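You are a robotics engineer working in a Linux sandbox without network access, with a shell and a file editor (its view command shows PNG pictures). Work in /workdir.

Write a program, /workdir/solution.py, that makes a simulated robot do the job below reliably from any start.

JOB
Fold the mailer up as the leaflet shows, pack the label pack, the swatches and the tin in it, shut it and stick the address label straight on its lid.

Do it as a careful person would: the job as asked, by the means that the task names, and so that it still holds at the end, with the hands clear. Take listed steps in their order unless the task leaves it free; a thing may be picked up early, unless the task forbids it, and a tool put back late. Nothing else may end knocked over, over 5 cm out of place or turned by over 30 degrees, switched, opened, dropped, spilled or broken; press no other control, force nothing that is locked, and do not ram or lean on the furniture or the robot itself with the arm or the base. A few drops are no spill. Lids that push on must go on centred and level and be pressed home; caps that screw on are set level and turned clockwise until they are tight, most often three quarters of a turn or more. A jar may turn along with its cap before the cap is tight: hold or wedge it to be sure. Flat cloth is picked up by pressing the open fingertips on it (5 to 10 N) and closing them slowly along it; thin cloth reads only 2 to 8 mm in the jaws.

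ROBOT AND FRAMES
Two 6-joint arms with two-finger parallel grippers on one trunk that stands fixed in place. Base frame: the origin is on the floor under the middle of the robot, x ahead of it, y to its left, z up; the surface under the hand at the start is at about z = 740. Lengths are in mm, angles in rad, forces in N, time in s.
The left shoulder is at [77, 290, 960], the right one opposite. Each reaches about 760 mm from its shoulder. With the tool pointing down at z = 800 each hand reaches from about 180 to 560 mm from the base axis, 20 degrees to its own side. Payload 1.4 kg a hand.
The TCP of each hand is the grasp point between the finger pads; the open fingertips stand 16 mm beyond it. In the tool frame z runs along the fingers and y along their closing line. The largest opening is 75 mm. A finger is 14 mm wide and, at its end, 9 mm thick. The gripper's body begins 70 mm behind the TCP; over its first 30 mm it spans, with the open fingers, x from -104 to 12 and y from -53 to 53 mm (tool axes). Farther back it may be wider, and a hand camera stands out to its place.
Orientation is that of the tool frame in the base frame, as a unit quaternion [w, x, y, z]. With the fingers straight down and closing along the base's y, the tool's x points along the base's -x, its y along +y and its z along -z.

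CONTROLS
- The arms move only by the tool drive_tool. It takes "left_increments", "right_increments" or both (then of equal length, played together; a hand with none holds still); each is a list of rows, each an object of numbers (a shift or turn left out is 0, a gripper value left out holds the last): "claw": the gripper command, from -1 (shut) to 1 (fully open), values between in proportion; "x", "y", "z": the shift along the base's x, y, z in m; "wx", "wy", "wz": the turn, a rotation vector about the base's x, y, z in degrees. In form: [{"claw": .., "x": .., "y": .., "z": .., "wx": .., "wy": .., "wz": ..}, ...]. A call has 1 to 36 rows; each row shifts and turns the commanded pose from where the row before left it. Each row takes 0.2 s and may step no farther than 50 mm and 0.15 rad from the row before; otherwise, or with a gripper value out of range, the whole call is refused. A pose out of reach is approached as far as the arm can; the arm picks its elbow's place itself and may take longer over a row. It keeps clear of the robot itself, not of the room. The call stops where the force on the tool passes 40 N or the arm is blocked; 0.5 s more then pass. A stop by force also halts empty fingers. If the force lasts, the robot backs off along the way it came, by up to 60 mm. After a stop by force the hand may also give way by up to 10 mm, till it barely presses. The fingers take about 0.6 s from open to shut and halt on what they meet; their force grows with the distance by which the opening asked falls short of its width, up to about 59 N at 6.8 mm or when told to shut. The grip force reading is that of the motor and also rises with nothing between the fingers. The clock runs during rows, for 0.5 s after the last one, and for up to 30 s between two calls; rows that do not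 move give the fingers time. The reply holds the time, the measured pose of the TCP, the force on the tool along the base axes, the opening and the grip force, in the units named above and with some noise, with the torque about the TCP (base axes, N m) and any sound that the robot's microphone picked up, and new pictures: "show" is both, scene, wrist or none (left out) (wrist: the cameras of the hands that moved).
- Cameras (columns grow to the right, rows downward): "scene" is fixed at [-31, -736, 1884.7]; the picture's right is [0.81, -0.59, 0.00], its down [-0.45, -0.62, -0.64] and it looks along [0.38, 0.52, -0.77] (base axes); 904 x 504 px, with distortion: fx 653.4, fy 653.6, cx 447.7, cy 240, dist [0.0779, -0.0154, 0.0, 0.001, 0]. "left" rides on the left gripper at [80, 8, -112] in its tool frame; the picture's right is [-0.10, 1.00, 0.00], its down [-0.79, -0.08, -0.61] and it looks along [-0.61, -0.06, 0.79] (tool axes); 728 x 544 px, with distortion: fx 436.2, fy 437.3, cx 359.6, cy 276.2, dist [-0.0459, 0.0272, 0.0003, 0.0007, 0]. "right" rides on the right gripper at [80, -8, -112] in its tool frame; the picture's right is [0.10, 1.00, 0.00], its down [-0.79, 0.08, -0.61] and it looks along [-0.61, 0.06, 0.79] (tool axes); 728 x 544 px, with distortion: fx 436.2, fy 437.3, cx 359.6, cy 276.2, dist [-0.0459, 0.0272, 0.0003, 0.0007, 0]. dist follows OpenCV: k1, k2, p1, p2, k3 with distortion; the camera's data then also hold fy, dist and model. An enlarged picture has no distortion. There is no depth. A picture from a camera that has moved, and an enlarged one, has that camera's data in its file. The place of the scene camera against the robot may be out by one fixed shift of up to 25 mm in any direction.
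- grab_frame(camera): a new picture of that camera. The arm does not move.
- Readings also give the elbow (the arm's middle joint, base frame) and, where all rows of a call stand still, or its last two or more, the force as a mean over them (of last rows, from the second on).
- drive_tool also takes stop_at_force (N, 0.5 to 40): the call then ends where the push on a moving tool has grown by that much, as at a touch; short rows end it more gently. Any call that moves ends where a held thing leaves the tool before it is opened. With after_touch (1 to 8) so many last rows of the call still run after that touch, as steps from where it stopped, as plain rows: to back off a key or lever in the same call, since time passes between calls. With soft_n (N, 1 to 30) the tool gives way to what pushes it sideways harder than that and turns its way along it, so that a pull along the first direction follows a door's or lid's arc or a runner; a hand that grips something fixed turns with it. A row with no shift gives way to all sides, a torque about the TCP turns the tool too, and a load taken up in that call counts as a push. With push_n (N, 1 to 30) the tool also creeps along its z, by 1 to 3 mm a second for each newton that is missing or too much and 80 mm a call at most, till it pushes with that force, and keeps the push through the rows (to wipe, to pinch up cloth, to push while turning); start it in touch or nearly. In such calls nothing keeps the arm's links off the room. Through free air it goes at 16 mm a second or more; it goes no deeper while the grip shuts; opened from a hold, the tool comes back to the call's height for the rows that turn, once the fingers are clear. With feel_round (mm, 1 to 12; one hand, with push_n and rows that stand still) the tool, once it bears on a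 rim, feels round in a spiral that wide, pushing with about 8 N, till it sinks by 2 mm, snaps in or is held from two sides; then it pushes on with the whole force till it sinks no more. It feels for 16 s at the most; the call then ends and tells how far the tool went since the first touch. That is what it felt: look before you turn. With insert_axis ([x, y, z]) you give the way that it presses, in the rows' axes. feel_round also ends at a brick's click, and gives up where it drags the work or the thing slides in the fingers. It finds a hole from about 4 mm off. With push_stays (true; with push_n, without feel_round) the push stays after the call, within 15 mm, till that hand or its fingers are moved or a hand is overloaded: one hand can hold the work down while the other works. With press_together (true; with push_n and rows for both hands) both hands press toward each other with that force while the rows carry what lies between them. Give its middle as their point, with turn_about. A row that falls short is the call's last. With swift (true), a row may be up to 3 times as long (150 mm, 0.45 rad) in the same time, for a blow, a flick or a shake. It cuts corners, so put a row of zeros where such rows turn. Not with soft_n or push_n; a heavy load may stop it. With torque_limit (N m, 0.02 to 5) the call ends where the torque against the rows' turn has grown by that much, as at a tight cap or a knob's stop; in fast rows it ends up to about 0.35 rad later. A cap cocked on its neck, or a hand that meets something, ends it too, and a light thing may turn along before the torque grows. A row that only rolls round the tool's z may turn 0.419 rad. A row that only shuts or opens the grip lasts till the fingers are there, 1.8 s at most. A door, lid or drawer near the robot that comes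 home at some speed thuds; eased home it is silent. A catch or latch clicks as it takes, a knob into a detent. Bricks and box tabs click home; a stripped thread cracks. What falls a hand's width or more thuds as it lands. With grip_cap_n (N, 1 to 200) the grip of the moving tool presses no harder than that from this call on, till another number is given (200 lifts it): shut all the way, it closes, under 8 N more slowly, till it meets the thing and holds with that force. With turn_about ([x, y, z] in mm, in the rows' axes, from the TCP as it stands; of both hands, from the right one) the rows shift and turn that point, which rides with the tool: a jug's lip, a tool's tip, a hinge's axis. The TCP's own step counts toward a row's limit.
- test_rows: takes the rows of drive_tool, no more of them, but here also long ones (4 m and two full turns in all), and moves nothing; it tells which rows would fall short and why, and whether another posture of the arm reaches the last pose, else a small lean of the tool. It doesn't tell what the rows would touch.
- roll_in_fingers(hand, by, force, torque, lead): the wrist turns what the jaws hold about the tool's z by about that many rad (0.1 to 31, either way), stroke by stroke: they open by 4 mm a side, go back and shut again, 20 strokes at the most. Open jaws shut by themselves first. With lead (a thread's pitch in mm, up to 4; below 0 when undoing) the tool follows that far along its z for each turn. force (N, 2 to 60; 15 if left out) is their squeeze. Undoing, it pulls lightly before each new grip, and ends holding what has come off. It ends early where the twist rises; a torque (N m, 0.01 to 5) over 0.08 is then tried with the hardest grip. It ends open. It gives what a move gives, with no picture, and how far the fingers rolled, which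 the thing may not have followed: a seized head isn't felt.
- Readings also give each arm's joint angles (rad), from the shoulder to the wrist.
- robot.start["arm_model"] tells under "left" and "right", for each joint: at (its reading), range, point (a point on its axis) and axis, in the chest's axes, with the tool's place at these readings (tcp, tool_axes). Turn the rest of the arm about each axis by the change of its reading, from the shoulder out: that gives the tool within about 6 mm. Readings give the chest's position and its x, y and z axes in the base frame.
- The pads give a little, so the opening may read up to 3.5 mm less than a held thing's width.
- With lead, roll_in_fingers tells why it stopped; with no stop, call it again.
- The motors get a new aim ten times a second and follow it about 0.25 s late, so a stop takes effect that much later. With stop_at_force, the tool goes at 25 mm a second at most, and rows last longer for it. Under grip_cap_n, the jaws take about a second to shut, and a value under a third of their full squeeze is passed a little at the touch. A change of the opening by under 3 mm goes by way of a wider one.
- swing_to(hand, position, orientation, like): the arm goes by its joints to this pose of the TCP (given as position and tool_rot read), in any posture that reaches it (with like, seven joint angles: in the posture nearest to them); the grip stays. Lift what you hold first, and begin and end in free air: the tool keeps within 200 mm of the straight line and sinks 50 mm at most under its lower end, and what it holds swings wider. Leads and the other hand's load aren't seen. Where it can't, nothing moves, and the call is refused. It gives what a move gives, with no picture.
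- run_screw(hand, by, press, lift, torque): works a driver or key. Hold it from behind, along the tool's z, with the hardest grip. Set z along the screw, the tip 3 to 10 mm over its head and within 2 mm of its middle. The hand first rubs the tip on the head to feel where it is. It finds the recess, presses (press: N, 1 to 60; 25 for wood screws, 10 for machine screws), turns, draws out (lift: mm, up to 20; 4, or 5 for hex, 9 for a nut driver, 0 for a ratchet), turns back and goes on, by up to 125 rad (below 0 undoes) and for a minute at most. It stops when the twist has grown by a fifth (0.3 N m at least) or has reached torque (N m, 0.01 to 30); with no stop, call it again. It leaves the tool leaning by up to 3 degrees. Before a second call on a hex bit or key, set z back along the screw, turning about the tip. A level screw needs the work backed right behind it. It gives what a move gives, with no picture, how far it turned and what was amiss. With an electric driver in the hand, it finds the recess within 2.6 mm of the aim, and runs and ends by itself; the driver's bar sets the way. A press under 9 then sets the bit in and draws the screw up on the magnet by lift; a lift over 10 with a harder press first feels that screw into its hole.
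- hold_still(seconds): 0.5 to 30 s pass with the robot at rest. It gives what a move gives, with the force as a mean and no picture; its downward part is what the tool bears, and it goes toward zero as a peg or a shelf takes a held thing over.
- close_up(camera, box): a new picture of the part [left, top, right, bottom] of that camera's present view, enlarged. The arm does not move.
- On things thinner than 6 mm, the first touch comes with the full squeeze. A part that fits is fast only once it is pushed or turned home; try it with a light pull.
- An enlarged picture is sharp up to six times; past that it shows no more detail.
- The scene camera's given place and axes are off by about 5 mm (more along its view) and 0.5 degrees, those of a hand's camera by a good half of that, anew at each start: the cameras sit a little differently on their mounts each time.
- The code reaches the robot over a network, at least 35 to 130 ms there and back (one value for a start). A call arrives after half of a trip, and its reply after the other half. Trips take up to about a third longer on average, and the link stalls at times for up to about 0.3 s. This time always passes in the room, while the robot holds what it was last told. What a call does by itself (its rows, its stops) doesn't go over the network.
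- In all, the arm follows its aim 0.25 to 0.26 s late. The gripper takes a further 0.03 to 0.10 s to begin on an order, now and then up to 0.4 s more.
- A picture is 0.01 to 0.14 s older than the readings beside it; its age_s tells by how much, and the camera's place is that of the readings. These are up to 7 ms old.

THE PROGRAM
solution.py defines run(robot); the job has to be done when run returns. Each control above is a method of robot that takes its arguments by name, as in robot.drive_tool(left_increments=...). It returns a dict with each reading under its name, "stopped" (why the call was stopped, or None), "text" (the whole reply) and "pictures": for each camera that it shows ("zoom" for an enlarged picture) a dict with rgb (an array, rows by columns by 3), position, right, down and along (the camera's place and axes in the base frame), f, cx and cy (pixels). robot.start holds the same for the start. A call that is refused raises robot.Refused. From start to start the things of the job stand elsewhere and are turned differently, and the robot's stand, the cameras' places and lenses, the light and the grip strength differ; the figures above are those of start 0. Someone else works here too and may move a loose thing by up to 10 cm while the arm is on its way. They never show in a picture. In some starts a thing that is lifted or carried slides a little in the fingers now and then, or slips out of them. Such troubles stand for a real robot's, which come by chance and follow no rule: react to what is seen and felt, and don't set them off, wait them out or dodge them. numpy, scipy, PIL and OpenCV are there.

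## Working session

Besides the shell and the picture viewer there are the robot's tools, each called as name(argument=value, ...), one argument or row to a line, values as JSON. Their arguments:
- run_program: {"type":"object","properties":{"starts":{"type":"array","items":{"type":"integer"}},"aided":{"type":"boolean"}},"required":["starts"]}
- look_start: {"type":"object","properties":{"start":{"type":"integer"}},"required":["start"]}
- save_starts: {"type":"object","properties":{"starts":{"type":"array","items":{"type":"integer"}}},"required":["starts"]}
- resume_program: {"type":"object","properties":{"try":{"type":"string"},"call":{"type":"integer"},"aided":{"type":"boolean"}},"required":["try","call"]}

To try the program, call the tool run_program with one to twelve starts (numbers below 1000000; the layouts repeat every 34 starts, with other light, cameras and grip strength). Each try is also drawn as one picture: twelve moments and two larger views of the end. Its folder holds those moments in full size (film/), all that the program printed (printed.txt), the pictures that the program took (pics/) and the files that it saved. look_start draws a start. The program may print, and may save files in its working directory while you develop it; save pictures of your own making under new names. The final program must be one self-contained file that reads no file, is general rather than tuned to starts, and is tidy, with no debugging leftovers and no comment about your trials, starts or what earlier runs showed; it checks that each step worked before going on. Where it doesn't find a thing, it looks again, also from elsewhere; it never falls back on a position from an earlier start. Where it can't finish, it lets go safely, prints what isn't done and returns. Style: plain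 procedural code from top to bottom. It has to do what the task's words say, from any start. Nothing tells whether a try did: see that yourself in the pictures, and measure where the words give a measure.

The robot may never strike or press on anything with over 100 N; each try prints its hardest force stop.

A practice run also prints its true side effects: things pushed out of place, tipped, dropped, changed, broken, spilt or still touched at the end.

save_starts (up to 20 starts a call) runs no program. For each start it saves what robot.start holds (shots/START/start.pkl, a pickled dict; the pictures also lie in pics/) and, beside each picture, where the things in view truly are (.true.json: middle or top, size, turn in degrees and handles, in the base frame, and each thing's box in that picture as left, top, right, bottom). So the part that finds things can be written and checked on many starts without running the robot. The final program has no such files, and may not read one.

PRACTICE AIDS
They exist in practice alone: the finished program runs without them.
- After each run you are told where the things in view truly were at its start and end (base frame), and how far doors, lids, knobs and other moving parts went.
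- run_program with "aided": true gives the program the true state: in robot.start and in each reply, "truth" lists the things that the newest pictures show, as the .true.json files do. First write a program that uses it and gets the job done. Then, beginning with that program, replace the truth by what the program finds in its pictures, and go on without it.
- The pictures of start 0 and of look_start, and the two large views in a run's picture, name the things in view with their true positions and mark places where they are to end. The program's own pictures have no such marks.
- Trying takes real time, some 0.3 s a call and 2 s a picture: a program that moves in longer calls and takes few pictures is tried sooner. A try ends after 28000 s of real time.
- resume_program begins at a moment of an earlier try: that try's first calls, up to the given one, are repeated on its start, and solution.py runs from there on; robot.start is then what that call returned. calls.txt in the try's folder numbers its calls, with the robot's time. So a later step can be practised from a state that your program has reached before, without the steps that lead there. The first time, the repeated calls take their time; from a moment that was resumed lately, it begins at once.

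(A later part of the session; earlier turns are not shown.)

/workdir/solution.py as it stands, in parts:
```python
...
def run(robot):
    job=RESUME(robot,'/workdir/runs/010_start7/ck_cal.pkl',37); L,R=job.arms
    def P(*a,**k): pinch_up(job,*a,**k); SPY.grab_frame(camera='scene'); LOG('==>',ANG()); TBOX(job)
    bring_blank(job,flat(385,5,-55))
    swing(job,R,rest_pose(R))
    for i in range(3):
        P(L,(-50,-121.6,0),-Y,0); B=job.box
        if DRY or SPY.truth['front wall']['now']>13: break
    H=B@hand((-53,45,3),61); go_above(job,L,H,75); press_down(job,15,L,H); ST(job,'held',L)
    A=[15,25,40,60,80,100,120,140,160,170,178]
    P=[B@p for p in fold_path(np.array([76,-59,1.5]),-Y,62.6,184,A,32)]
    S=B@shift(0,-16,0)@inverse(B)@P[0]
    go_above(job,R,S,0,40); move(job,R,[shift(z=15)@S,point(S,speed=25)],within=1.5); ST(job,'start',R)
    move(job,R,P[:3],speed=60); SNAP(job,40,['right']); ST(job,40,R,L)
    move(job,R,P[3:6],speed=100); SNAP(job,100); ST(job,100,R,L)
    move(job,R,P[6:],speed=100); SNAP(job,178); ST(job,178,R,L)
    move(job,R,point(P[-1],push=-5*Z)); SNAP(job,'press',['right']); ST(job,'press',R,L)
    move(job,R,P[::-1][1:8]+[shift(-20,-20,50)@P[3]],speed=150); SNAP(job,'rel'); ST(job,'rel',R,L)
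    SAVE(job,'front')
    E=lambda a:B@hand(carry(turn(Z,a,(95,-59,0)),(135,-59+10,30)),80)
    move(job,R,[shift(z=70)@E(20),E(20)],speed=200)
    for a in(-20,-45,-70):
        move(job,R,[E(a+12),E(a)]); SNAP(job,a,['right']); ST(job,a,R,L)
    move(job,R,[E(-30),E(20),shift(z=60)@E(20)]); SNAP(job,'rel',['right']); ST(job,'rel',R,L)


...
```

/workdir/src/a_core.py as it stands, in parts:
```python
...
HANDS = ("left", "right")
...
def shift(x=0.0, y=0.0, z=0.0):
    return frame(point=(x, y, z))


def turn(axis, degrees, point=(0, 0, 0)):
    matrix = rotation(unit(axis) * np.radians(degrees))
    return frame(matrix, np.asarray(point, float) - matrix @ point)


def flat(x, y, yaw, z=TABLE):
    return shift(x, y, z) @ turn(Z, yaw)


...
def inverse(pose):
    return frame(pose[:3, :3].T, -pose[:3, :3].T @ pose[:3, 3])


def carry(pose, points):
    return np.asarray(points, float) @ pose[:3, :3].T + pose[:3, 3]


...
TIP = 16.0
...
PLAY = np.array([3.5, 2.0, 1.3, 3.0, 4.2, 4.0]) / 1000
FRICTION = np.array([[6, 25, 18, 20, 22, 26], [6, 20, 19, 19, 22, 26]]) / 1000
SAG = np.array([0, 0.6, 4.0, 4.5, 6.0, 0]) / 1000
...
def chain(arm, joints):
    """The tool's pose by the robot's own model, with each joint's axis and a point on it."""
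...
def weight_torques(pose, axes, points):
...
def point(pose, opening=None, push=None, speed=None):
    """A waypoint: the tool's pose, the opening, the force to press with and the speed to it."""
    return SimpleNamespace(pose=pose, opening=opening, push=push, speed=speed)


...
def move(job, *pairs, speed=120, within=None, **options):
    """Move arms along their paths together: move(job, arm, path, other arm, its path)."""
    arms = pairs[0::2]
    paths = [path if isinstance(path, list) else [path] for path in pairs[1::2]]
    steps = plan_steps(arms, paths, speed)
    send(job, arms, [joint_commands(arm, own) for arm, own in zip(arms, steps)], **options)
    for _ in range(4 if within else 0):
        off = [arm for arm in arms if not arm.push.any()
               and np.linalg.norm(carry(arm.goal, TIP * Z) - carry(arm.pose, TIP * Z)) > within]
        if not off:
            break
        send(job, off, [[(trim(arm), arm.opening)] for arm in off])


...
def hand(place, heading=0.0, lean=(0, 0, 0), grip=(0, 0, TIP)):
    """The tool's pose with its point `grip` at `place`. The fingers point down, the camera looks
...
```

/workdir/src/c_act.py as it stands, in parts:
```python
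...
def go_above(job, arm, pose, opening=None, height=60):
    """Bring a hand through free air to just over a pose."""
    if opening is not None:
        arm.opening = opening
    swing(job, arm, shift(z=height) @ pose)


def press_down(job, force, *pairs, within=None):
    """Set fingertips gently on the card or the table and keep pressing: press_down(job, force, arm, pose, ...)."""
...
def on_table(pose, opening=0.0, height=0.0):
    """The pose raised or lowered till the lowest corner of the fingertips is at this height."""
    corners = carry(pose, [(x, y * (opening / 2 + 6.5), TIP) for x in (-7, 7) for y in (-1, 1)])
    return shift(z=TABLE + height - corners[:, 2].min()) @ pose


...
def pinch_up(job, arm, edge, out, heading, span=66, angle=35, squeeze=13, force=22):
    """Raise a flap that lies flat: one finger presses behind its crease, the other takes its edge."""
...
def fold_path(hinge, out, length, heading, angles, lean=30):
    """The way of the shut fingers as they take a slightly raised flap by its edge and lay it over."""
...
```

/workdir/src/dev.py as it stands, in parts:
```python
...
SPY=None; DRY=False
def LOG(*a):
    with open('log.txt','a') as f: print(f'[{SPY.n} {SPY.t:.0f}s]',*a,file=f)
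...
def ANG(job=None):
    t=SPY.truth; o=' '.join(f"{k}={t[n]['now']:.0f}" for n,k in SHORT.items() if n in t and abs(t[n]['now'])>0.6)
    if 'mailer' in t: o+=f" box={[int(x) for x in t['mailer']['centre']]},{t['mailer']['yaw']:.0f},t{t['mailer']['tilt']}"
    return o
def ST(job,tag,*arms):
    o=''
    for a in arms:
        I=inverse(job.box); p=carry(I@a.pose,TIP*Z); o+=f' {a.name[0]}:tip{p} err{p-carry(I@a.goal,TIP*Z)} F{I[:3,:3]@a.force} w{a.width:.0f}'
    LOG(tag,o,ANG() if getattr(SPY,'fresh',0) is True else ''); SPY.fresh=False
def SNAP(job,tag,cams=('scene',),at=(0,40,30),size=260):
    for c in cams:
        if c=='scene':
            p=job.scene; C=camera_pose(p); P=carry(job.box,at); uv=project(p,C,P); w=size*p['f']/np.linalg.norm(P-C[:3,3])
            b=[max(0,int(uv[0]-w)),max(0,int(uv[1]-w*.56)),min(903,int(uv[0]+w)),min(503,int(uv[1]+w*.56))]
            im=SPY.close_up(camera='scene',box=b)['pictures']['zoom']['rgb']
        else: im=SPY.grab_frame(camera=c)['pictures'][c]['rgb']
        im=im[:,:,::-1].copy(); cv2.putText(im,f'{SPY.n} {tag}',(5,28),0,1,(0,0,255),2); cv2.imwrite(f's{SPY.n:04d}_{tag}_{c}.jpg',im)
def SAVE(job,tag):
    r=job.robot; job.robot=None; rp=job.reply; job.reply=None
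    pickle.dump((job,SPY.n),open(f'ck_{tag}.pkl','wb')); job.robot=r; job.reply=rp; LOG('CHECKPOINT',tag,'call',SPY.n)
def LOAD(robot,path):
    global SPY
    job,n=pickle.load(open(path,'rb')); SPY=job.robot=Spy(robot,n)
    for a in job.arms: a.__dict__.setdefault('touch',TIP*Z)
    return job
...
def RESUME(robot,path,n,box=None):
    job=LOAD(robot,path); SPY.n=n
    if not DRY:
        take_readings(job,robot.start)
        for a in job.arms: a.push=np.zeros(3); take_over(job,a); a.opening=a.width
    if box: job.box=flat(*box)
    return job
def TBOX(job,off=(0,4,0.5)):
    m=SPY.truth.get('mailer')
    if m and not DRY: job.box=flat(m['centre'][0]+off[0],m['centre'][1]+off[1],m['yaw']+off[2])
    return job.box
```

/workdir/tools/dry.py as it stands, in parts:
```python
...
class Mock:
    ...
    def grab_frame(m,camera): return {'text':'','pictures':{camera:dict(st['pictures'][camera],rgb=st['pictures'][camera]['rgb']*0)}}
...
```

```bash
cd /workdir; cat tools/geo2.py tools/opt.py tools/rec.py tools/dry.py
```

```text
"""Offline geometry: import * ; arms L,R from start 7 model; clear(), view()."""
import sys,pickle,numpy as np,glob,itertools
from scipy.spatial import cKDTree
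exec(''.join(open(f).read() for f in sorted(glob.glob('/workdir/src/[ab]_*.py'))))
np.set_printoptions(suppress=True,linewidth=200,precision=1)
st=pickle.load(open('/workdir/shots/7/start.pkl','rb')); L,R=[make_arm(st,h) for h in HANDS]; ARM={-1:L,1:R}
def _fill(o,step=4):
    g=np.mgrid[o[:,0].min():o[:,0].max()+.1:step,o[:,1].min():o[:,1].max()+.1:step].reshape(2,-1).T
    p=[q for q in g if cv2.pointPolygonTest(o.astype(np.float32),tuple(map(float,q)),False)>=0]
    for a,b in zip(o,np.roll(o,-1,0)): p+=list(np.linspace(a,b,int(np.linalg.norm(a-b)/step)+2))
    return np.c_[np.array(p),np.full(len(p),1.5)]
FILL={n:_fill(p.outline) for n,p in PANELS.items()}
def card(B,ang,names=None): return {n:carry(B@panel_pose(n,ang),FILL[n]) for n in (names or PANELS)}
def blocks(w):
    f=[(7,16,6.5),(-7,16,6.5),(7,-12,8.5),(-32,-12,8.5),(7,-35,15),(-52,-35,15)];r=[(7,-35,15),(-52,-35,15),(7,-64,23),(-104,-55,23),(-104,-64,23)]
    return [np.array([(x,s*(w/2+t),z) for x,z,k in p for t in(0,k)]) for s in(-1,1) for p in(f,r)]+[np.array([(x,y,z) for x in(-104,10) for y in(-47,47) for z in(-60,-90)])]
_C={}
def tool_cloud(w):
    if w not in _C:
        P=np.vstack([np.linspace(b[i],b[j],9) for b in blocks(w) for i in range(len(b)) for j in range(i)]);_C[w]=np.unique(np.round(P),axis=0)
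    return _C[w]
def cloud(a,q,w):
    T,ax,pt=chain(a,q);c=tool_cloud(w);P=[np.c_[carry(T,c),np.zeros(len(c))]]
    def cap(p,q,r): P.append(np.c_[np.linspace(p,q,10),np.full(10,r)])
    cap(carry(T,[-44,0,-110]),carry(T,[-44,0,-175]),30);cap(carry(T,[0,0,-120]),carry(T,[80,0,-120]),8);cap(carry(T,[82,0,-120]),carry(T,[83,0,-120]),20)
    wc=carry(T,[-44,0,-167]);o=unit(np.cross(ax[3],unit(pt[3]-wc)));o*=np.sign(o@(pt[4]-wc))
    cap(wc,wc+o*62,35);cap(wc,pt[3],38);cap(pt[3],pt[2]+Z*40,40);cap(pt[2],pt[1],42)
    return np.vstack(P)
def ik(a,T):
    best=None
    for k in(0,1.8,-1.8):
        s=posture(a,T); 
        if k: s[5]=k
        q,e=solve(a,T,s); mg=np.minimum(q-a.limits[:,0],a.limits[:,1]-q);mg[2]-=0.35
        r=(q,mg.min() if e<1 else -e,int(mg.argmin())+1)
        if best is None or r[1]>best[1]: best=r
        if e<1: break
    return best
def body(a,q,w,skip=25):
    C=cloud(a,q,w);T=chain(a,q)[0];return C[(C[:,:3]-T[:3,3])@T[:3,2]<16-skip]
def gap(C,pts): return (cKDTree(pts).query(C[:,:3])[0]-C[:,3]).min()
def gap2(A,B): A,B=A[::-1][:70].tolist()+A[::4].tolist(),B[::-1][:70].tolist()+B[::4].tolist();A,B=np.array(A),np.array(B);return (np.linalg.norm(A[:,None,:3]-B[None,:,:3],axis=2)-A[:,None,3]-B[None,:,3]).min()
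def floor(C): return (C[:,2]-C[:,3]).min()-740
def plate(C): C=C[:-12];return (np.hypot(np.maximum(C[:,0]-140,0),np.maximum(C[:,2]-905,0))-C[:,3]).min()
def report(a,T,w,B=None,ang=None,skip=25):
    q,m,j=ik(a,T);C=body(a,q,w,skip);o=f'lim {m:.2f}(j{j}) floor {floor(C):.0f} plate {plate(C):.0f}'
    if B is not None:
        d=sorted((round(gap(C,p)),str(n)) for n,p in card(B,ang).items());o+=' '+' '.join(f'{n}:{g}' for g,n in d[:3])
    return o
def view(rows,B,fn='/workdir/v/a.png',S=0.75,N=400):
    out=[]
    for hands,ang in rows:
        I=inverse(B);ims=[]
        for ax,sg,c in(((0,1),(1,-1),(.5,.55)),((1,2),(1,-1),(.5,.95)),((0,2),(1,-1),(.5,.95))):
            im=np.full((N,N,3),255,np.uint8);px=lambda P:(P[:,list(ax)]*sg*S+np.array(c)*N).astype(np.int32)
            for n,p in PANELS.items(): cv2.polylines(im,[px(carry(panel_pose(n,ang),np.c_[p.outline,np.full(len(p.outline),1.5)]))],True,(0,140,220),1,cv2.LINE_AA)
            for a,T,w in hands:
                q=ik(a,T)[0];col=(200,0,0) if a is L else (0,130,0)
                for b in blocks(w): cv2.polylines(im,[cv2.convexHull(px(carry(I@chain(a,q)[0],b)))],True,col,1,cv2.LINE_AA)
                C=cloud(a,q,w)[-70:][::3]
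                for p,r in zip(px(carry(I,C[:,:3])),C[:,3]): cv2.circle(im,tuple(map(int,p)),int(r*S),col,1)
            ims.append(im)
        out.append(np.vstack(ims))
    cv2.imwrite(fn,np.hstack(out))
"""score(samples) -> worst margins; search(fn, x0, sd). sample=(B, angles, [(arm,T,w,touching panels)])"""
exec(open('/workdir/tools/geo2.py').read().replace('[ab]_*','[a-c]_*'))
_LS={}
def ik2(a,T):
    q,e=solve(a,T,_LS.get(a.name,posture(a,T)))
    if e>1: q,e=solve(a,T,posture(a,T))
    if e<1: _LS[a.name]=q
    mg=np.minimum(q-a.limits[:,0],a.limits[:,1]-q); mg[2]=min(q[2]-a.limits[2,0]-0.3,a.limits[2,1]-q[2]-0.05)
    return q,(mg.min() if e<1 else -e/100),int(mg.argmin())+1
def score(samples,skip=22,verbose=False):
    W={}
    def put(k,v,i):
        if k not in W or v<W[k][0]: W[k]=(round(float(v),1),i)
    for i,(B,ang,hands) in enumerate(samples):
        Cs=[];cd=card(B,ang) if ang is not None else {}
        for a,T,w,*touch in hands:
            q,m,j=ik2(a,T);C=cloud(a,q,w);Cs.append(C);n=a.name[0]
            put(n+'lim',m*150,(i,j));Bd=C[(C[:,:3]-T[:3,3])@T[:3,2]<16-skip]
            put(n+'floor',floor(Bd)+5 if (Bd[:,2]-Bd[:,3]).min()<757 and False else floor(C[(C[:,:3]-T[:3,3])@T[:3,2]<-45])+3,i);put(n+'plate',plate(C),i)
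            P=np.vstack([p for k,p in cd.items() if not(touch and k in touch[0]) and p[:,2].max()>748]+[np.zeros((1,3))])
            put(n+'card',gap(Bd,P)+8,i)
        if len(Cs)==2: put('hands',gap2(*Cs)-12,i)
    return W
def worst(W): v=np.array([min(x[0],40) for x in W.values()]);return -4*np.log(np.exp(-v/4).sum())
def search(fn,x0,sd,n=300,seed=0):
    rng=np.random.default_rng(seed);x=np.array(x0,float);sd=np.array(sd,float);W=score(fn(*x));b=worst(W)
    for k in range(n):
        y=x+sd*rng.normal(size=len(x))*(rng.random(len(x))<0.45)*(1-0.8*k/n);S=fn(*y)
        if S is None: continue
        V=score(S)
        if worst(V)>b: x,W,b=y,V,worst(V)
    print(np.round(x),round(b,1),show(W));return x
def show(W): return ' '.join(f'{k}={v}@{i}' for k,(v,i) in sorted(W.items(),key=lambda t:t[1][0]) if v<35)
import sys,pickle,subprocess
exec(open('/workdir/tools/geo2.py').read())
D=subprocess.getoutput('/workdir/last');f=open(D+'/rec.pkl','rb');a,b=int(sys.argv[1]),int(sys.argv[2]);h=sys.argv[3]
while 1:
    try: n,name,c,aim,q,lag,push,F,M,T=pickle.load(f)
    except EOFError: break
    if a<=n<=b and name[0]==h: print(n,'tip',carry(T,TIP*Z),'F',F,'push',push,'c-q',np.round((c-q)*1000),'aim-q',np.round((aim-q)*1000))
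"""Kinematic dry run of solution.py: reach, joint limits, table and hand-hand clearance."""
import sys,pickle,json,os,copy,numpy as np
from scipy.spatial import cKDTree
s=int(sys.argv[1]) if len(sys.argv)>1 else 7
G={'__name__':'sol'};exec(compile(open('/workdir/solution.py').read(),'solution.py','exec'),G);globals().update({k:v for k,v in G.items() if not k.startswith('__')})
st=pickle.load(open(f'/workdir/shots/{s}/start.pkl','rb'))
st['truth']=json.load(open(f'/workdir/shots/{s}/pics/000_scene.true.json'))['things']
def cloud(a,q,w):
    T,ax,pt=chain(a,q);P=[]
    for b in gripper_blocks(w):
        for i in range(len(b)):
            for j in range(i): P.append(np.linspace(b[i],b[j],7))
    P=[np.c_[carry(T,np.vstack(P)),np.zeros(sum(map(len,P)))]]
    def cap(p,q,r): P.append(np.c_[np.linspace(p,q,10),np.full(10,r)])
    cap(carry(T,[-44,0,-110]),carry(T,[-44,0,-175]),30);cap(carry(T,[0,0,-120]),carry(T,[80,0,-120]),8);cap(carry(T,[82,0,-120]),carry(T,[83,0,-120]),20)
    wc=carry(T,[-44,0,-167]);o=unit(np.cross(ax[3],unit(pt[3]-wc)));o*=np.sign(o@(pt[4]-wc))
    cap(wc,wc+o*62,35);cap(wc,pt[3],38);cap(pt[3],pt[2]+Z*40,40);cap(pt[2],pt[1],42)
    return np.vstack(P)
class Mock:
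    class Refused(Exception): pass
    def __init__(m):
        m.start=st;m.a={h:make_arm(st,h) for h in HANDS};m.q={h:m.a[h].zero.copy() for h in HANDS};m.c={h:m.a[h].zero.copy() for h in HANDS};m.T={h:m.a[h].tool.copy() for h in HANDS};m.w={h:75. for h in HANDS};m.t=0;m.n=0;m.hist=[]
    def rep(m,**k):
        r={'stopped':None,'text':'','time':m.t,'pictures':{}}
        for h in HANDS:
            T=chain(m.a[h],m.q[h])[0];x,y,z,w=Rotation.from_matrix(T[:3,:3]).as_quat()
            r.update({h+'_position':list(T[:3,3]),h+'_tool_rot':[w,x,y,z],h+'_joint angles':list(np.insert(m.q[h],2,0)),h+'_width':m.w[h],h+'_wrist_force':[0,0,0],h+'_grasp_force':0})
        r.update(k);return r
    def sync(m):
        job=G.get('DRYJOB')
        if job:
            for a in job.arms: m.q[a.name]=a.joints.copy();m.c[a.name]=a.command.copy();m.T[a.name]=chain(a,a.command)[0];m.w[a.name]=a.opening
            G['DRYJOB']=None
    def swing_to(m,hand,position,orientation): m.sync();m.T[hand]=chain(m.a[hand],m.q[hand])[0];return m.rep()
    def drive_tool(m,**k):
        m.sync();n=len(k.get('left_increments') or k.get('right_increments'));dm=999;zm=999;lim=''
        for i in range(n):
            for h in HANDS:
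                if h+'_increments' in k:
                    r=k[h+'_increments'][i];T=m.T[h];m.T[h]=T=frame(rotation(np.radians([r['wx'],r['wy'],r['wz']]))@T[:3,:3],T[:3,3]+1000*np.array([r['x'],r['y'],r['z']]));m.w[h]=(r['claw']+1)*37.5
                    m.c[h],e=solve(m.a[h],T,m.c[h]);m.q[h]=np.clip(m.q[h],m.c[h]-FRICTION[1],m.c[h]+FRICTION[0])
                    mg=np.minimum(m.c[h]-m.a[h].limits[:,0],m.a[h].limits[:,1]-m.c[h]);mg[2]=min(m.c[h][2]-0.35,3.05-m.c[h][2])
                    if mg.min()<0.08: lim=f' LIMIT {h} j{mg.argmin()+1} {mg.min():.2f}'
            m.t+=.2
            if i%2==0 or i==n-1:
                A,B=[cloud(m.a[h],m.q[h],m.w[h]) for h in HANDS]
                A2,B2=A[::3],B[::3];d=(np.linalg.norm(A2[:,None,:3]-B2[None,:,:3],axis=2)-A2[:,None,3]-B2[None,:,3]).min();dm=min(dm,d)
                for h,C in zip(HANDS,(A,B)):
                    body=np.linalg.norm(C[:,:3]-chain(m.a[h],m.q[h])[0][:3,3],axis=1)>50
                    zm=min(zm,(C[body,2]-C[body,3]).min()-740)
                    pl=((C[:,0]-C[:,3]<140)&(C[:,2]-C[:,3]<905)&(C[:,2]+C[:,3]>850))[:-10]
                    if pl.any(): lim+=' PLATE'
        m.t+=.6
        if dm<20 or zm<8 or lim: G['LOG'](f'   !! hands {dm:.0f} table {zm:.0f}{lim[:40]}')
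        return m.rep()
    def hold_still(m,**k): return m.rep()
    def grab_frame(m,camera): return {'text':'','pictures':{camera:dict(st['pictures'][camera],rgb=st['pictures'][camera]['rgb']*0)}}
    def close_up(m,camera,box): return {'text':'','pictures':{'zoom':dict(st['pictures'][camera],rgb=st['pictures'][camera]['rgb']*0)}}
os.makedirs('/tmp/dry',exist_ok=True);os.chdir('/tmp/dry');os.system('rm -f /tmp/dry/*')
_L=G['LOAD']
def L2(robot,path):
    job=_L(robot,path);G['DRYJOB']=job;robot.a={a.name:a for a in job.arms};robot.sync();return job
G['LOAD']=L2;G['DRY']=True;G['STIFFNESS']=STIFFNESS*1e6
m=Mock()
try: G['run'](m)
finally:
    os.system("grep '!!' log.txt | cut -c1-70 | tail -30; tail -1 log.txt | cut -c1-60");print('time',round(m.t))
```

```bash
cd /workdir; cut -c1-220 runs/037_start7/log.txt | tail -20; python3 tools/rec.py 64 72 r; tail -12 runs/037_start7/calls.txt | cut -c1-250
```

```text
[44 88s] lP=1 box=[390, -2, 742],-54,t0
[49 102s] shut  l:tip[-50.9 -96.    1.5] err[-0.9 -7.4 -0.5] F[-1.2 -1.1 15.2] w57 lP=1 box=[390, -2, 742],-54,t0
[51 104s] up  l:tip[-50.5 -88.2  19. ] err[-0.5 -4.7 -3. ] F[-1.7 -2.8 21.8] w56 F=36 lP=1 box=[389, -3, 741],-54,t0
[51 104s] 8.1
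[53 105s] ==> F=12 lP=1 box=[389, -3, 742],-54,t0
[57 116s] shut  l:tip[-51.1 -93.3   1.2] err[-1.1 -4.7 -0.8] F[-1.3  0.1 17.2] w60 F=12 lP=1 box=[389, -3, 742],-54,t0
[59 118s] up  l:tip[-51.  -85.3  19.6] err[-1.  -2.2 -3.4] F[-1.8 -1.6 21.4] w57 F=49 lP=1 box=[387, -4, 741],-54,t0
[59 118s] 9.6
[61 120s] ==> F=20 lP=1 box=[387, -4, 742],-54,t0
[64 126s] held  l:tip[-54.1  47.4   3.2] err[-1.1  2.4  0.2] F[ 0.6  1.9 19.5] w74 F=20 lP=1 box=[387, -4, 742],-54,t0
[71 135s] EXC Stopped('the arm was stopped: stopped in row 1 (right hand): the force on the tool passed its limit at 43 N (the readings are from after the stop); the commanded pose is now the measured one') [('run', 'go_
[72 135s] F=20 lP=1 box=[387, -4, 741],-54,t0
64 tip [ 293.3 -326.6  931.5] F [ 1.3 -0.5  0.3] push [0. 0. 0.] c-q [-10.  -5.   3.   7.  -9. -17.] aim-q [ -4.  20. -16. -12.  13.   9.]
65 tip [ 317.6 -147.8  778.3] F [0.3 0.1 0.9] push [0. 0. 0.] c-q [  2.   6.  16. -48.  13. -33.] aim-q [ -4. -14.  -3. -28.  -9.  -7.]
66 tip [ 320.1 -146.   746. ] F [-4.3 -1.5  8.2] push [0. 0. 0.] c-q [  3.  34.   2. -31.  12.  12.] aim-q [ -3.  14. -17. -11. -10.  12.]
67 tip [ 319.9 -146.4  745.6] F [-9.2 -5.7 17.5] push [0. 0. 0.] c-q [ -4.  43. -31. -35. -26.  20.] aim-q [ -6.   9. -19.  -4. -17.   3.]
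68 tip [ 320.2 -146.3  745.5] F [-13.7  -6.7  21.5] push [0. 0. 0.] c-q [ -9.  52. -49. -38. -40.  13.] aim-q [ -4.   9. -18.  -3. -14.  -0.]
69 tip [ 320.4 -146.2  745.3] F [-18.5  -9.   30.8] push [0. 0. 0.] c-q [-13.  59. -65. -41. -56.   7.] aim-q [ -5.   7. -17.  -3. -15.  -3.]
70 tip [ 323.5 -143.9  749.4] F [-0.5 -0.6 -0.3] push [0. 0. 0.] c-q [-19.  76. -82. -34. -74.   5.] aim-q [ -6.  17. -17.   6. -19.  -4.]
71 tip [ 323.5 -143.8  749.6] F [-0.6  0.2  0.2] push [0. 0. 0.] c-q [-2.  1.  1. -2. -3.  1.] aim-q [-2.  1.  1. -2. -3.  1.]
61 120.1 s grab_frame
62 122.8 s drive_tool
63 124.3 s drive_tool
64 125.7 s drive_tool
65 129.5 s drive_tool
66 131.0 s drive_tool
67 131.9 s drive_tool
68 132.7 s drive_tool
69 133.5 s drive_tool
70 134.6 s drive_tool
71 135.4 s swing_to
72 135.5 s grab_frame
```

```bash
cd /workdir; python3 - <<'E'
import re
s=open('src/a_core.py').read()
s=s.replace("""        off = [arm for arm in arms if not arm.push.any()
""","""        off = [arm for arm in arms if not arm.push.any() and np.linalg.norm(arm.force) < 7
""")
open('src/a_core.py','w').write(s)
E
cat > src/x9.py <<'E'
def run(robot):
    job=RESUME(robot,'/workdir/runs/010_start7/ck_cal.pkl',61); L,R=job.arms
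    SPY.grab_frame(camera='scene'); LOG(ANG()); B=TBOX(job)
    if DRY: B=job.box=flat(387,0,-54)
    H=B@hand((-53,45,3),61); go_above(job,L,H,75); press_down(job,15,L,H); ST(job,'held',L)
    A=[20,30,40,60,80,100,120,140,160,170,178]
    P=[B@p for p in fold_path(np.array([76,-59,1.5]),-Y,62.6,184,A,32)]
    P[0]=on_table(P[0],0,5)
    S=B@shift(0,-22,0)@inverse(B)@P[0]
    go_above(job,R,S,0,40); move(job,R,[shift(z=15)@S,point(S,speed=25)],within=2); ST(job,'start',R)
    move(job,R,P[:3],speed=60); SNAP(job,40,['right']); ST(job,40,R,L)
    move(job,R,P[3:6],speed=100); SNAP(job,100); ST(job,100,R,L)
    move(job,R,P[6:],speed=100); SNAP(job,178); ST(job,178,R,L)
    move(job,R,point(P[-1],push=-5*Z)); SNAP(job,'press',['right']); ST(job,'press',R,L)
    move(job,R,P[::-1][1:8]+[shift(-20,-20,50)@P[3]],speed=150); SNAP(job,'rel'); ST(job,'rel',R,L)
    SAVE(job,'front')
    E=lambda a:B@hand(carry(turn(Z,a,(95,-59,0)),(135,-59+10,30)),80)
    move(job,R,[shift(z=70)@E(20),E(20)],speed=200)
    for a in(-20,-45,-70):
        move(job,R,[E(a+12),E(a)]); SNAP(job,a,['right']); ST(job,a,R,L)
    move(job,R,[E(-30),E(20),shift(z=60)@E(20)]); SNAP(job,'rel',['right']); ST(job,'rel',R,L)
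E
./mk x9.py; python3 tools/dry.py 7
```

```text
[72 14s]    !! hands 17 table 20
[74 16s]    !! hands 17 table 20
[76 17s]    !! hands 15 table 20
[86 28s] rel  r:tip[127.3 -35.6  90. ] err[-1.8  0.3 -0. ] F
time 28
```

resume_program(
  try="runs/037_start7",
  call=61,
  aided=true,
)

```text
start 7: the program ran to its end; ended at 150 s after 28 calls; force stops 1, the hardest at 40 N; side effects: sample box is still touched; sample box back is still touched; sample box left back ear is still touched; picture: runs/038_start7/film.png
truly, at the start (base frame, mm): mailer middle [362.0, -96.0, 741.0], turned -94.0 degrees; label pack middle [389.0, 230.0, 748.0], turned -74.0 degrees; mailer inside top [366.0, -96.0, 743.0], turned -94.0 degrees; address label middle [540.0, -438.0, 815.0], turned -63.0 degrees; mailer left front ear middle [282.0, 31.0, 741.0], turned to -0.0 degrees (shut 90.0, open 0.0); mailer right outer wall middle [353.0, -226.0, 741.0], turned to -0.0 degrees (shut 90.0, open 0.0); mailer right wall top middle [351.0, -260.0, 741.0], turned to 0.0 degrees (shut 90.0, open 0.0); mailer right front ear middle [265.0, -210.0, 741.0], turned to -0.0 degrees (shut 90.0, open 0.0); mailer left outer wall middle [372.0, 34.0, 741.0], turned to -0.0 degrees (shut 90.0, open 0.0); mailer right back ear middle [443.0, -223.0, 741.0], turned to 0.0 degrees (shut 90.0, open 0.0); mailer left wall top middle [374.0, 69.0, 741.0], turned to 0.0 degrees (shut 90.0, open 0.0); mailer right inner wall middle [348.0, -295.0, 741.0], turned to 0.0 degrees (shut 90.0, open 0.0); mailer left inner wall middle [377.0, 103.0, 741.0], turned to 0.0 degrees (shut 90.0, open 0.0); mailer front wall middle [272.0, -89.0, 741.0], turned to 0.0 degrees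 (shut 90.0, open 0.0); mailer back wall middle [453.0, -102.0, 741.0], turned to -0.0 degrees (shut 90.0, open 0.0); mailer left back ear middle [460.0, 19.0, 741.0], turned to 0.0 degrees (shut 90.0, open 0.0)
truly, at the end (base frame, mm): mailer middle [399.0, -4.0, 741.0], turned -60.0 degrees; label pack middle [265.0, 475.0, 748.0], turned 40.0 degrees; mailer inside top [403.0, -2.0, 743.0], turned -60.0 degrees; swatches middle [363.0, 394.0, 748.0], turned -22.0 degrees; tin middle [265.0, -374.0, 748.0], turned 79.0 degrees; address label middle [540.0, -438.0, 815.0], turned -63.0 degrees; mailer back wall middle [478.0, 41.0, 741.0], turned to 0.0 degrees (shut 90.0, open 0.0); mailer left back ear middle [416.0, 145.0, 741.0], turned to 0.0 degrees (shut 90.0, open 0.0); mailer left outer wall middle [334.0, 108.0, 741.0], turned to 0.0 degrees (shut 90.0, open 0.0); mailer right outer wall middle [464.0, -117.0, 742.0], turned to 0.0 degrees (shut 90.0, open 0.0); mailer right wall top middle [482.0, -147.0, 742.0], turned to 0.1 degrees (shut 90.0, open 0.0); mailer right front ear middle [383.0, -154.0, 742.0], turned to 0.2 degrees (shut 90.0, open 0.0); mailer left wall top middle [317.0, 138.0, 742.0], turned to 0.4 degrees (shut 90.0, open 0.0); mailer right inner wall middle [499.0, -177.0, 742.0], turned to 0.0 degrees (shut 90.0, open 0.0); mailer left lid wing middle [500.0, 181.0, 742.0], turned to 0.0 degrees (shut 90.0, open 0.0); mailer lid middle [555.0, 85.0, 742.0], turned to -0.0 degrees (shut 90.0, open 0.0)
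truly, parts that move: mailer left front ear turns from 90 (shut) to 0 (open) degrees: -0 at the start, -0 to 0.3 on the way, 0.3 at the end; mailer right outer wall turns from 90 (shut) to 0 (open) degrees: -0 at the start, -0 to -0 on the way, 0 at the end; mailer right wall top turns from 90 (shut) to 0 (open) degrees: 0 at the start, 0 to 0.1 on the way, 0.1 at the end; mailer right front ear turns from 90 (shut) to 0 (open) degrees: -0 at the start, -0 to 0.2 on the way, 0.2 at the end; mailer left outer wall turns from 90 (shut) to 0 (open) degrees: -0 at the start, -0 to 0.1 on the way, 0 at the end; mailer right back ear turns from 90 (shut) to 0 (open) degrees: 0 at the start, 0 to 0.2 on the way, 0.2 at the end; mailer left wall top turns from 90 (shut) to 0 (open) degrees: 0 at the start, 0 to 0.5 on the way, 0.4 at the end; mailer right inner wall turns from 90 (shut) to 0 (open) degrees: 0 at the start, 0 to 0 on the way, 0 at the end
```

```bash
cd /workdir; ./lg 230 3
```

```text
[64 120s]  box=[398, -4, 742],-60,t0
[67 126s] held  l:tip[-54.2  47.5   3.1] err[-1.2  2.5  0.1] F[-1.7  0.3 15.9] w75  box=[398, -4, 742],-60,t0
[70 132s] start  r:tip[  75.2 -137.7    9.7] err[-0.8  0.2  1. ] F[ 0.   0.4 -1.3] w0 
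[72 134s] 40  r:tip[ 71.9 -98.2  29.6] err[-4.1  5.8  6. ] F[-0.7  0.3 -1.6] w0 l:tip[-54.   47.2   2.8] err[-1.   2.2 -0.2] F[-0.6 -0.5 19.4] w75  box=[398, -4, 741],-60,t0
[74 135s] 100  r:tip[ 74.2 -55.6  42.1] err[-1.8  3.   0.1] F[-0.1 -1.8  1.3] w0 l:tip[-54.   47.2   2.8] err[-1.   2.2 -0.2] F[-0.1 -0.2 17.5] w75  box=[398, -4, 741],-60,t0
[76 137s] 178  r:tip[ 74.8 -19.8   7.2] err[ -1.2 -11.3  -1. ] F[ -1.4 -11.7  11.8] w0 l:tip[-53.9  47.5   2.8] err[-0.9  2.5 -0.2] F[-0.3  0.6 16.8] w75  box=[399, -4, 741],-60,t0
[78 138s] press  r:tip[ 74.3 -20.4   6. ] err[ -1.7 -11.8  -2.3] F[ -1.9 -10.5  15.8] w0 l:tip[-53.8  47.5   2.8] err[-0.8  2.5 -0.2] F[-0.4 -0.  18.4] w75  box=[399, -4, 741],-60,t0
[80 140s] rel  r:tip[  82.7 -107.9   97.1] err[-0.4  8.  11.4] F[-0.8  1.2  0.8] w0 l:tip[-53.9  47.3   2.9] err[-0.9  2.3 -0.1] F[-0.4 -0.2 19.2] w75  box=[399, -4, 741],-60,t0
[80 140s] CHECKPOINT front call 80
[83 146s] -20  r:tip[133.9 -65.4  31. ] err[-2.1 -2.1  1. ] F[-0.3  3.3 -0.4] w0 l:tip[-53.9  47.3   2.9] err[-0.9  2.3 -0.1] F[-0.1  0.5 18. ] w75  box=[399, -4, 741],-60,t0
[85 147s] -45  r:tip[127.5 -84.2  27.7] err[-2.9 -4.  -2.3] F[ 0.8  2.3 -0.7] w0 l:tip[-53.9  47.2   2.9] err[-0.9  2.2 -0.1] F[-0.3  0.2 18.9] w75  box=[399, -4, 741],-60,t0
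[87 148s] -70  r:tip[114.7 -97.3  28. ] err[-3.4 -4.2 -2. ] F[ 0.9  3.3 -0.6] w0 l:tip[-53.9  47.2   2.9] err[-0.9  2.2 -0.1] F[ 0.3  0.5 17.7] w75  box=[399, -4, 741],-60,t0
[89 150s] rel  r:tip[128.3 -32.4  90.4] err[-0.8  3.5  0.4] F[ 0.2  0.6 -0.6] w0 l:tip[-53.9  47.2   2.9] err[-0.9  2.2 -0.1] F[-0.4  1.1 19.6] w75  box=[399, -4, 741],-60,t0
9
```

```bash
cd /workdir; python3 - <<'E'
s=open('src/x9.py').read()
s=s.replace("""    H=B@hand((-53""","""    for i in range(3):
        pinch_up(job,L,(-50,-121.6,0),-Y,0); SPY.grab_frame(camera='scene'); LOG('==>',ANG()); B=TBOX(job)
        if DRY or SPY.truth['front wall']['now']>13: break
    H=B@hand((-53""")
open('src/x9.py','w').write(s)
E
./mk x9.py
```

```text
(no output)
```

resume_program(
  try="runs/037_start7",
  call=61,
  aided=true,
)

```text
start 7: the program ran to its end; ended at 169 s after 34 calls; force stops 1, the hardest at 44 N; side effects: sample box is still touched; picture: runs/039_start7/film.png
truly, at the start (base frame, mm): mailer middle [362.0, -96.0, 741.0], turned -94.0 degrees; label pack middle [389.0, 230.0, 748.0], turned -74.0 degrees; mailer inside top [366.0, -96.0, 743.0], turned -94.0 degrees; address label middle [540.0, -438.0, 815.0], turned -63.0 degrees; mailer left front ear middle [282.0, 31.0, 741.0], turned to -0.0 degrees (shut 90.0, open 0.0); mailer right outer wall middle [353.0, -226.0, 741.0], turned to -0.0 degrees (shut 90.0, open 0.0); mailer right wall top middle [351.0, -260.0, 741.0], turned to 0.0 degrees (shut 90.0, open 0.0); mailer right front ear middle [265.0, -210.0, 741.0], turned to -0.0 degrees (shut 90.0, open 0.0); mailer left outer wall middle [372.0, 34.0, 741.0], turned to -0.0 degrees (shut 90.0, open 0.0); mailer right back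 ear middle [443.0, -223.0, 741.0], turned to 0.0 degrees (shut 90.0, open 0.0); mailer left wall top middle [374.0, 69.0, 741.0], turned to 0.0 degrees (shut 90.0, open 0.0); mailer right inner wall middle [348.0, -295.0, 741.0], turned to 0.0 degrees (shut 90.0, open 0.0); mailer left inner wall middle [377.0, 103.0, 741.0], turned to 0.0 degrees (shut 90.0, open 0.0); mailer front wall middle [272.0, -89.0, 741.0], turned to 0.0 degrees (shut 90.0, open 0.0); mailer back wall middle [453.0, -102.0, 741.0], turned to -0.0 degrees (shut 90.0, open 0.0); mailer left back ear middle [460.0, 19.0, 741.0], turned to 0.0 degrees (shut 90.0, open 0.0)
truly, at the end (base frame, mm): mailer middle [394.0, -7.0, 741.0], turned -60.0 degrees; label pack middle [265.0, 475.0, 748.0], turned 40.0 degrees; mailer inside top [398.0, -5.0, 743.0], turned -60.0 degrees; swatches middle [363.0, 394.0, 748.0], turned -22.0 degrees; tin middle [265.0, -374.0, 748.0], turned 79.0 degrees; address label middle [540.0, -438.0, 815.0], turned -63.0 degrees; mailer back wall middle [473.0, 39.0, 741.0], turned to 0.0 degrees (shut 90.0, open 0.0); mailer right front ear middle [379.0, -155.0, 751.0], turned to 0.1 degrees (shut 90.0, open 0.0); mailer left back ear middle [411.0, 143.0, 742.0], turned to 0.0 degrees (shut 90.0, open 0.0); mailer left outer wall middle [330.0, 106.0, 742.0], turned to 0.1 degrees (shut 90.0, open 0.0); mailer front wall middle [318.0, -51.0, 751.0], turned to 18.6 degrees (shut 90.0, open 0.0); mailer left wall top middle [312.0, 136.0, 742.0], turned to 0.4 degrees (shut 90.0, open 0.0); mailer lid middle [550.0, 83.0, 742.0], turned to 0.0 degrees (shut 90.0, open 0.0); mailer left lid wing middle [496.0, 179.0, 742.0], turned to 0.0 degrees (shut 90.0,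 open 0.0); mailer left front ear middle [258.0, 55.0, 751.0], turned to 0.3 degrees (shut 90.0, open 0.0); mailer left inner wall middle [295.0, 166.0, 742.0], turned to 0.0 degrees (shut 90.0, open 0.0)
truly, parts that move: mailer left front ear turns from 90 (shut) to 0 (open) degrees: -0 at the start, -0 to 0.3 on the way, 0.3 at the end; mailer right outer wall turns from 90 (shut) to 0 (open) degrees: -0 at the start, -0 to 0.2 on the way, 0.1 at the end; mailer right wall top turns from 90 (shut) to 0 (open) degrees: 0 at the start, 0 to 0.1 on the way, 0.1 at the end; mailer right front ear turns from 90 (shut) to 0 (open) degrees: -0 at the start, -0 to 0.2 on the way, 0.1 at the end; mailer left outer wall turns from 90 (shut) to 0 (open) degrees: -0 at the start, -0 to 0.1 on the way, 0.1 at the end; mailer right back ear turns from 90 (shut) to 0 (open) degrees: 0 at the start, 0 to 0.2 on the way, 0.2 at the end; mailer left wall top turns from 90 (shut) to 0 (open) degrees: 0 at the start, 0 to 0.4 on the way, 0.4 at the end; mailer right inner wall turns from 90 (shut) to 0 (open) degrees: 0 at the start, 0 to 0 on the way, 0 at the end
```

```bash
cd /workdir; ./lg 230 3 | sed 's/ l:tip[^F]*F[^w]*w7[45]//'
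```

```text
[64 120s]  box=[398, -4, 742],-60,t0
[72 134s] shut  l:tip[-50.2 -90.4   1.1] err[-0.2 -1.8 -0.9] F[ 0.8 -0.5 16. ] w68  box=[398, -4, 742],-60,t0
[74 137s] up  l:tip[-49.7 -75.7  16.2] err[ 0.3  6.9 -9.2] F[-1.   0.3 20.1] w48 F=7 box=[397, -6, 741],-60,t0
[74 137s] 0.0
[76 138s] ==> F=7 box=[396, -6, 742],-60,t0
[83 152s] shut  l:tip[-49.6 -92.    1.1] err[ 0.4 -3.4 -0.9] F[ 1.2 -0.3 16.2] w65 F=7 box=[396, -6, 742],-60,t0
[85 154s] up  l:tip[-49.5 -83.   20.6] err[ 0.5 -0.1 -3.7] F[-1.1 -1.4 21.7] w61 F=46 box=[394, -7, 741],-60,t0
[85 154s] 10.1
[87 156s] ==> F=19 box=[394, -6, 742],-60,t0
[90 162s] held  F=19 box=[394, -6, 742],-60,t0
[92 167s] start  r:tip[  80.2 -146.3    5.8] err[ 4.2 -8.5 -2.9] F[-0.3 -3.3  9. ] w0 
[94 169s] EXC Stopped('the arm was stopped: stopped in row 4 (right hand): the force on the tool passed its limit at 44 N (the readings are from after the stop); the commanded pose is now the measured one') [('run', "move(job,R,P[
[95 169s] F=19 box=[394, -7, 741],-60,t0
2
```

```bash
cd /workdir; python3 tools/rec.py 90 94 r; python3 - <<'E'
import pickle,numpy as np,glob
np.set_printoptions(suppress=True,linewidth=200,precision=1)
rows=[]
for d in sorted(glob.glob('/workdir/runs/0[23]*/rec.pkl')):
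    f=open(d,'rb');prev={}
    while 1:
        try: r=pickle.load(f)
        except EOFError: break
        n,name,c,aim,q,lag,push,F,M,T=r
        p=prev.get(name);prev[name]=r
        if p is None or push.any() or np.linalg.norm(F)>4 or np.allclose(p[2],c): continue
        rows.append((name,c-q,aim-q,lag,q-p[4],c-p[2]))
print(len(rows))
for j in range(6):
    for s in(-1,1):
        a=np.array([(r[1][j],r[2][j],r[4][j]) for r in rows if r[3][j]*s>0.99 and abs(r[4][j])>0.01])*1000
        print('j',j+1,s,len(a),'c-q pct',np.percentile(a[:,0],[5,25,50,75,95]),'aim-q',np.percentile(a[:,1],[5,25,50,75,95]))
E
```

```text
90 tip [ 294.8 -324.8  932. ] F [ 0.2  0.3 -0.1] push [0. 0. 0.] c-q [ 0. -0.  1. -0. -0.  0.] aim-q [ 0. -0.  1. -0. -0.  0.]
91 tip [ 307.4 -145.9  782.5] F [ 0.6 -0.6  1.5] push [0. 0. 0.] c-q [  8.  15.  10. -47.  18. -25.] aim-q [  2.  -5.  -9. -27.  -4.   1.]
92 tip [ 308.6 -145.4  745.8] F [-3.  -1.4  9. ] push [0. 0. 0.] c-q [ -1.  19.   5. -35.   1.  12.] aim-q [ -7.  -1. -14. -15. -21.   9.]
93 tip [ 309.4 -145.6  745.9] F [-0.6  0.   2.4] push [0. 0. 0.] c-q [ -48.  -28. -123.   41.  -61.  -46.] aim-q [ -42.   -3. -105.   22.  -39.  -20.]
94 tip [ 311.  -143.4  747.1] F [ 0.1  0.6 -0.6] push [0. 0. 0.] c-q [-1. -1. -3. 18. -1. -2.] aim-q [-1. -1. -3. 18. -1. -2.]
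232
j 1 -1 31 c-q pct [-12.9  -7.3  -5.7  -2.4   5.7] aim-q [-8.6 -1.5  1.   4.  11.7]
j 1 1 31 c-q pct [-2.4  2.4  3.9  7.5 13.2] aim-q [-8.4 -3.6 -2.1  1.5  7.2]
j 2 -1 64 c-q pct [-47.9 -31.7 -27.  -21.9  -6.4] aim-q [-22.9  -6.6  -1.5   3.2  18.6]
j 2 1 73 c-q pct [10.2 17.7 22.1 26.1 47.4] aim-q [-9.8 -2.9  1.2  5.6 14.8]
j 3 -1 71 c-q pct [-73.4 -26.5 -15.9 -10.8   0.5] aim-q [-29.6  -7.6   2.5   8.3  18.5]
j 3 1 79 c-q pct [ 2.  10.5 14.4 20.  28.6] aim-q [-17.   -8.5  -4.6   0.3   8.6]
j 4 -1 84 c-q pct [-36.2 -26.6 -21.9 -13.2  -5.9] aim-q [-16.2  -6.2  -1.6   7.3  14.3]
j 4 1 77 c-q pct [-1.4 14.2 20.3 29.6 45.9] aim-q [-13.9  -4.4   2.8  11.4  24.5]
j 5 -1 37 c-q pct [-20.7 -16.2 -13.8 -11.2  -5.3] aim-q [-8.4 -4.9  3.1 10.8 16.7]
j 5 1 48 c-q pct [ 4.9 10.9 12.9 17.1 26.4] aim-q [-17.1 -10.8  -8.   -0.5   7.4]
j 6 -1 46 c-q pct [-28.7 -18.2 -16.  -12.6  -9.2] aim-q [-8.2 -3.7  8.1 12.2 16.8]
j 6 1 51 c-q pct [ 8.2 11.6 15.8 18.4 36.2] aim-q [-17.3 -14.   -9.5  -3.3  10.2]
```

```bash
cd /workdir; cat > tools/a6.py <<'E'
exec(open('/workdir/tools/geo2.py').read())
rows=[]
for d in sorted(glob.glob('/workdir/runs/0[23]*/rec.pkl')):
    f=open(d,'rb');prev={}
    while 1:
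        try: r=pickle.load(f)
        except EOFError: break
        n,name,c,aim,q,lag,push,F,M,T=r
        p=prev.get(name);prev[name]=r
        if p is None or push.any() or np.linalg.norm(F)>4 or np.allclose(p[2],c) or carry(T,TIP*Z)[2]<752: continue
        a=L if name=='left' else R
        rows.append((name,c-q,aim-q,lag,q-p[4],weight_torques(*chain(a,q)),q,d[14:17],n))
for nm in HANDS:
  for j in range(6):
    rr=[r for r in rows if r[0]==nm and abs(r[3][j])>0.99 and abs(r[4][j])>0.01]
    y=np.array([r[1][j] for r in rr])*1000
    A=np.array([[r[3][j],1,r[5][j],r[3][j]*abs(r[5][j]),np.clip(r[4][j],-.6,.6)] for r in rr])
    x=least_squares(lambda x:np.r_[A@x-y,x*0.02],np.zeros(5),loss='soft_l1',f_scale=3).x
    print(nm[0],j+1,len(y),x,'tq',np.percentile(A[:,2],[5,95]),'res',np.percentile(A@x-y,[10,25,75,90]))
E
python3 tools/a6.py
```

```text
l 1 23 [  8.4   2.6   0.    0.  -14.7] tq [0. 0.] res [-3.4 -1.7  1.6  4.4]
l 2 45 [-3.9  7.3 -1.   2.6 10.7] tq [ 7.6 12.7] res [-10.   -3.9   2.9   5.7]
l 3 47 [-28.9  38.7  -7.5   9.4   3.7] tq [4.5 5.5] res [-14.1  -4.5   8.2  16.1]
l 4 50 [18.9 -0.7  3.8  8.   6.1] tq [-0.2  0.7] res [-14.1  -7.5   4.6  11.9]
l 5 22 [  7.3   1.5 -21.  -68.7  40.8] tq [-0.2  0.1] res [-9.5 -3.   2.6  8.7]
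l 6 26 [  13.4    1.5  148.2 -127.    32.8] tq [-0.1  0. ] res [-5.4 -2.2  2.4  9.6]
r 1 25 [ 4.5 -0.7  0.   0.   7.3] tq [0. 0.] res [-6.4 -2.4  2.2  6.6]
r 2 47 [-2.1  5.5 -0.7  2.7  3.5] tq [ 4.7 12.5] res [-8.5 -3.5  4.6  9.2]
r 3 47 [ 5.6  4.8 -1.3  2.2  1.4] tq [3.5 5.4] res [-8.8 -5.2  3.4  8.5]
r 4 47 [22.5  0.3 -1.  12.1  2.1] tq [0.1 1.2] res [-9.9 -4.1  5.6 12.2]
r 5 22 [ 11.7   0.3 -11.4   0.7  13.9] tq [-0.2 -0. ] res [-5.6 -1.4  1.8  5.5]
r 6 28 [12.4 -2.1 64.9 29.3 20.2] tq [0.  0.1] res [-4.5 -2.6  2.7  5.4]
```

```bash
cd /workdir; python3 - <<'E'
s=open('src/x9.py').read()
s=s.replace("P[0]=on_table(P[0],0,5)","P[0]=on_table(P[0],0,8)")
s=s.replace("go_above(job,R,S,0,40); move(job,R,[shift(z=15)@S,point(S,speed=25)],within=2); ST(job,'start',R)","go_above(job,R,S,0,40); move(job,R,point(shift(z=10)@S,speed=60),within=2); ST(job,'pre',R); move(job,R,point(S,speed=25),within=2); ST(job,'start',R)")
open('src/x9.py','w').write(s)
s=open('src/a_core.py').read()
s=s.replace("FRICTION = np.array([[6, 25, 18, 20, 22, 26], [6, 20, 19, 19, 22, 26]]) / 1000","FRICTION = np.array([[5, 26, 17, 22, 15, 18], [5, 22, 16, 22, 15, 18]]) / 1000")
open('src/a_core.py','w').write(s)
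s=open('src/dev.py').read()
s=s.replace("a.__dict__.setdefault('touch',TIP*Z)","a.__dict__.setdefault('touch',TIP*Z); a.friction=FRICTION.copy()")
open('src/dev.py','w').write(s)
E
./mk x9.py
```

```text
(no output)
```

resume_program(
  try="runs/037_start7",
  call=61,
  aided=true,
)

```text
start 7: the program ran to its end; ended at 157 s after 30 calls; force stops 1, the hardest at 54 N; side effects: sample box is still touched; sample box front is still touched; picture: runs/040_start7/film.png
truly, at the start (base frame, mm): mailer middle [362.0, -96.0, 741.0], turned -94.0 degrees; label pack middle [389.0, 230.0, 748.0], turned -74.0 degrees; mailer inside top [366.0, -96.0, 743.0], turned -94.0 degrees; address label middle [540.0, -438.0, 815.0], turned -63.0 degrees; mailer left front ear middle [282.0, 31.0, 741.0], turned to -0.0 degrees (shut 90.0, open 0.0); mailer right outer wall middle [353.0, -226.0, 741.0], turned to -0.0 degrees (shut 90.0, open 0.0); mailer right wall top middle [351.0, -260.0, 741.0], turned to 0.0 degrees (shut 90.0, open 0.0); mailer right front ear middle [265.0, -210.0, 741.0], turned to -0.0 degrees (shut 90.0, open 0.0); mailer left outer wall middle [372.0, 34.0, 741.0], turned to -0.0 degrees (shut 90.0, open 0.0); mailer right back ear middle [443.0, -223.0, 741.0], turned to 0.0 degrees (shut 90.0, open 0.0); mailer left wall top middle [374.0, 69.0, 741.0], turned to 0.0 degrees (shut 90.0, open 0.0); mailer right inner wall middle [348.0, -295.0, 741.0], turned to 0.0 degrees (shut 90.0, open 0.0); mailer left inner wall middle [377.0, 103.0, 741.0], turned to 0.0 degrees (shut 90.0, open 0.0); mailer front wall middle [272.0, -89.0, 741.0], turned to 0.0 degrees (shut 90.0, open 0.0); mailer back wall middle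 [453.0, -102.0, 741.0], turned to -0.0 degrees (shut 90.0, open 0.0); mailer left back ear middle [460.0, 19.0, 741.0], turned to 0.0 degrees (shut 90.0, open 0.0)
truly, at the end (base frame, mm): mailer middle [411.0, 0.0, 742.0], turned -55.0 degrees; label pack middle [265.0, 475.0, 748.0], turned 40.0 degrees; mailer inside top [414.0, 3.0, 743.0], turned -55.0 degrees; swatches middle [363.0, 394.0, 748.0], turned -22.0 degrees; tin middle [265.0, -374.0, 748.0], turned 79.0 degrees; address label middle [540.0, -438.0, 815.0], turned -63.0 degrees; mailer right front ear middle [408.0, -150.0, 747.0], turned to 0.1 degrees (shut 90.0, open 0.0); mailer back wall middle [485.0, 53.0, 742.0], turned to 0.2 degrees (shut 90.0, open 0.0); mailer left back ear middle [414.0, 151.0, 742.0], turned to 0.3 degrees (shut 90.0, open 0.0); mailer front wall middle [337.0, -51.0, 747.0], turned to 10.8 degrees (shut 90.0, open 0.0); mailer left outer wall middle [336.0, 107.0, 742.0], turned to 0.3 degrees (shut 90.0, open 0.0); mailer left wall top middle [316.0, 135.0, 742.0], turned to 0.3 degrees (shut 90.0, open 0.0); mailer right outer wall middle [485.0, -106.0, 742.0], turned to 0.6 degrees (shut 90.0, open 0.0); mailer lid middle [557.0, 104.0, 742.0], turned to -0.2 degrees (shut 90.0, open 0.0); mailer left front ear middle [268.0, 48.0, 747.0], turned to 0.2 degrees (shut 90.0, open 0.0); mailer left lid wing middle [494.0, 194.0, 742.0], turned to 0.0 degrees (shut 90.0, open 0.0)
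truly, parts that move: mailer left front ear turns from 90 (shut) to 0 (open) degrees: -0 at the start, -0 to 0.3 on the way, 0.2 at the end; mailer right outer wall turns from 90 (shut) to 0 (open) degrees: -0 at the start, -0 to 0.6 on the way, 0.6 at the end; mailer right wall top turns from 90 (shut) to 0 (open) degrees: 0 at the start, 0 to 0.1 on the way, 0.1 at the end; mailer right front ear turns from 90 (shut) to 0 (open) degrees: -0 at the start, -0 to 0.2 on the way, 0.1 at the end; mailer left outer wall turns from 90 (shut) to 0 (open) degrees: -0 at the start, -0 to 0.3 on the way, 0.3 at the end; mailer right back ear turns from 90 (shut) to 0 (open) degrees: 0 at the start, 0 to 0.2 on the way, 0.2 at the end; mailer left wall top turns from 90 (shut) to 0 (open) degrees: 0 at the start, 0 to 0.4 on the way, 0.3 at the end; mailer right inner wall turns from 90 (shut) to 0 (open) degrees: 0 at the start, 0 to 0 on the way, 0 at the end
```

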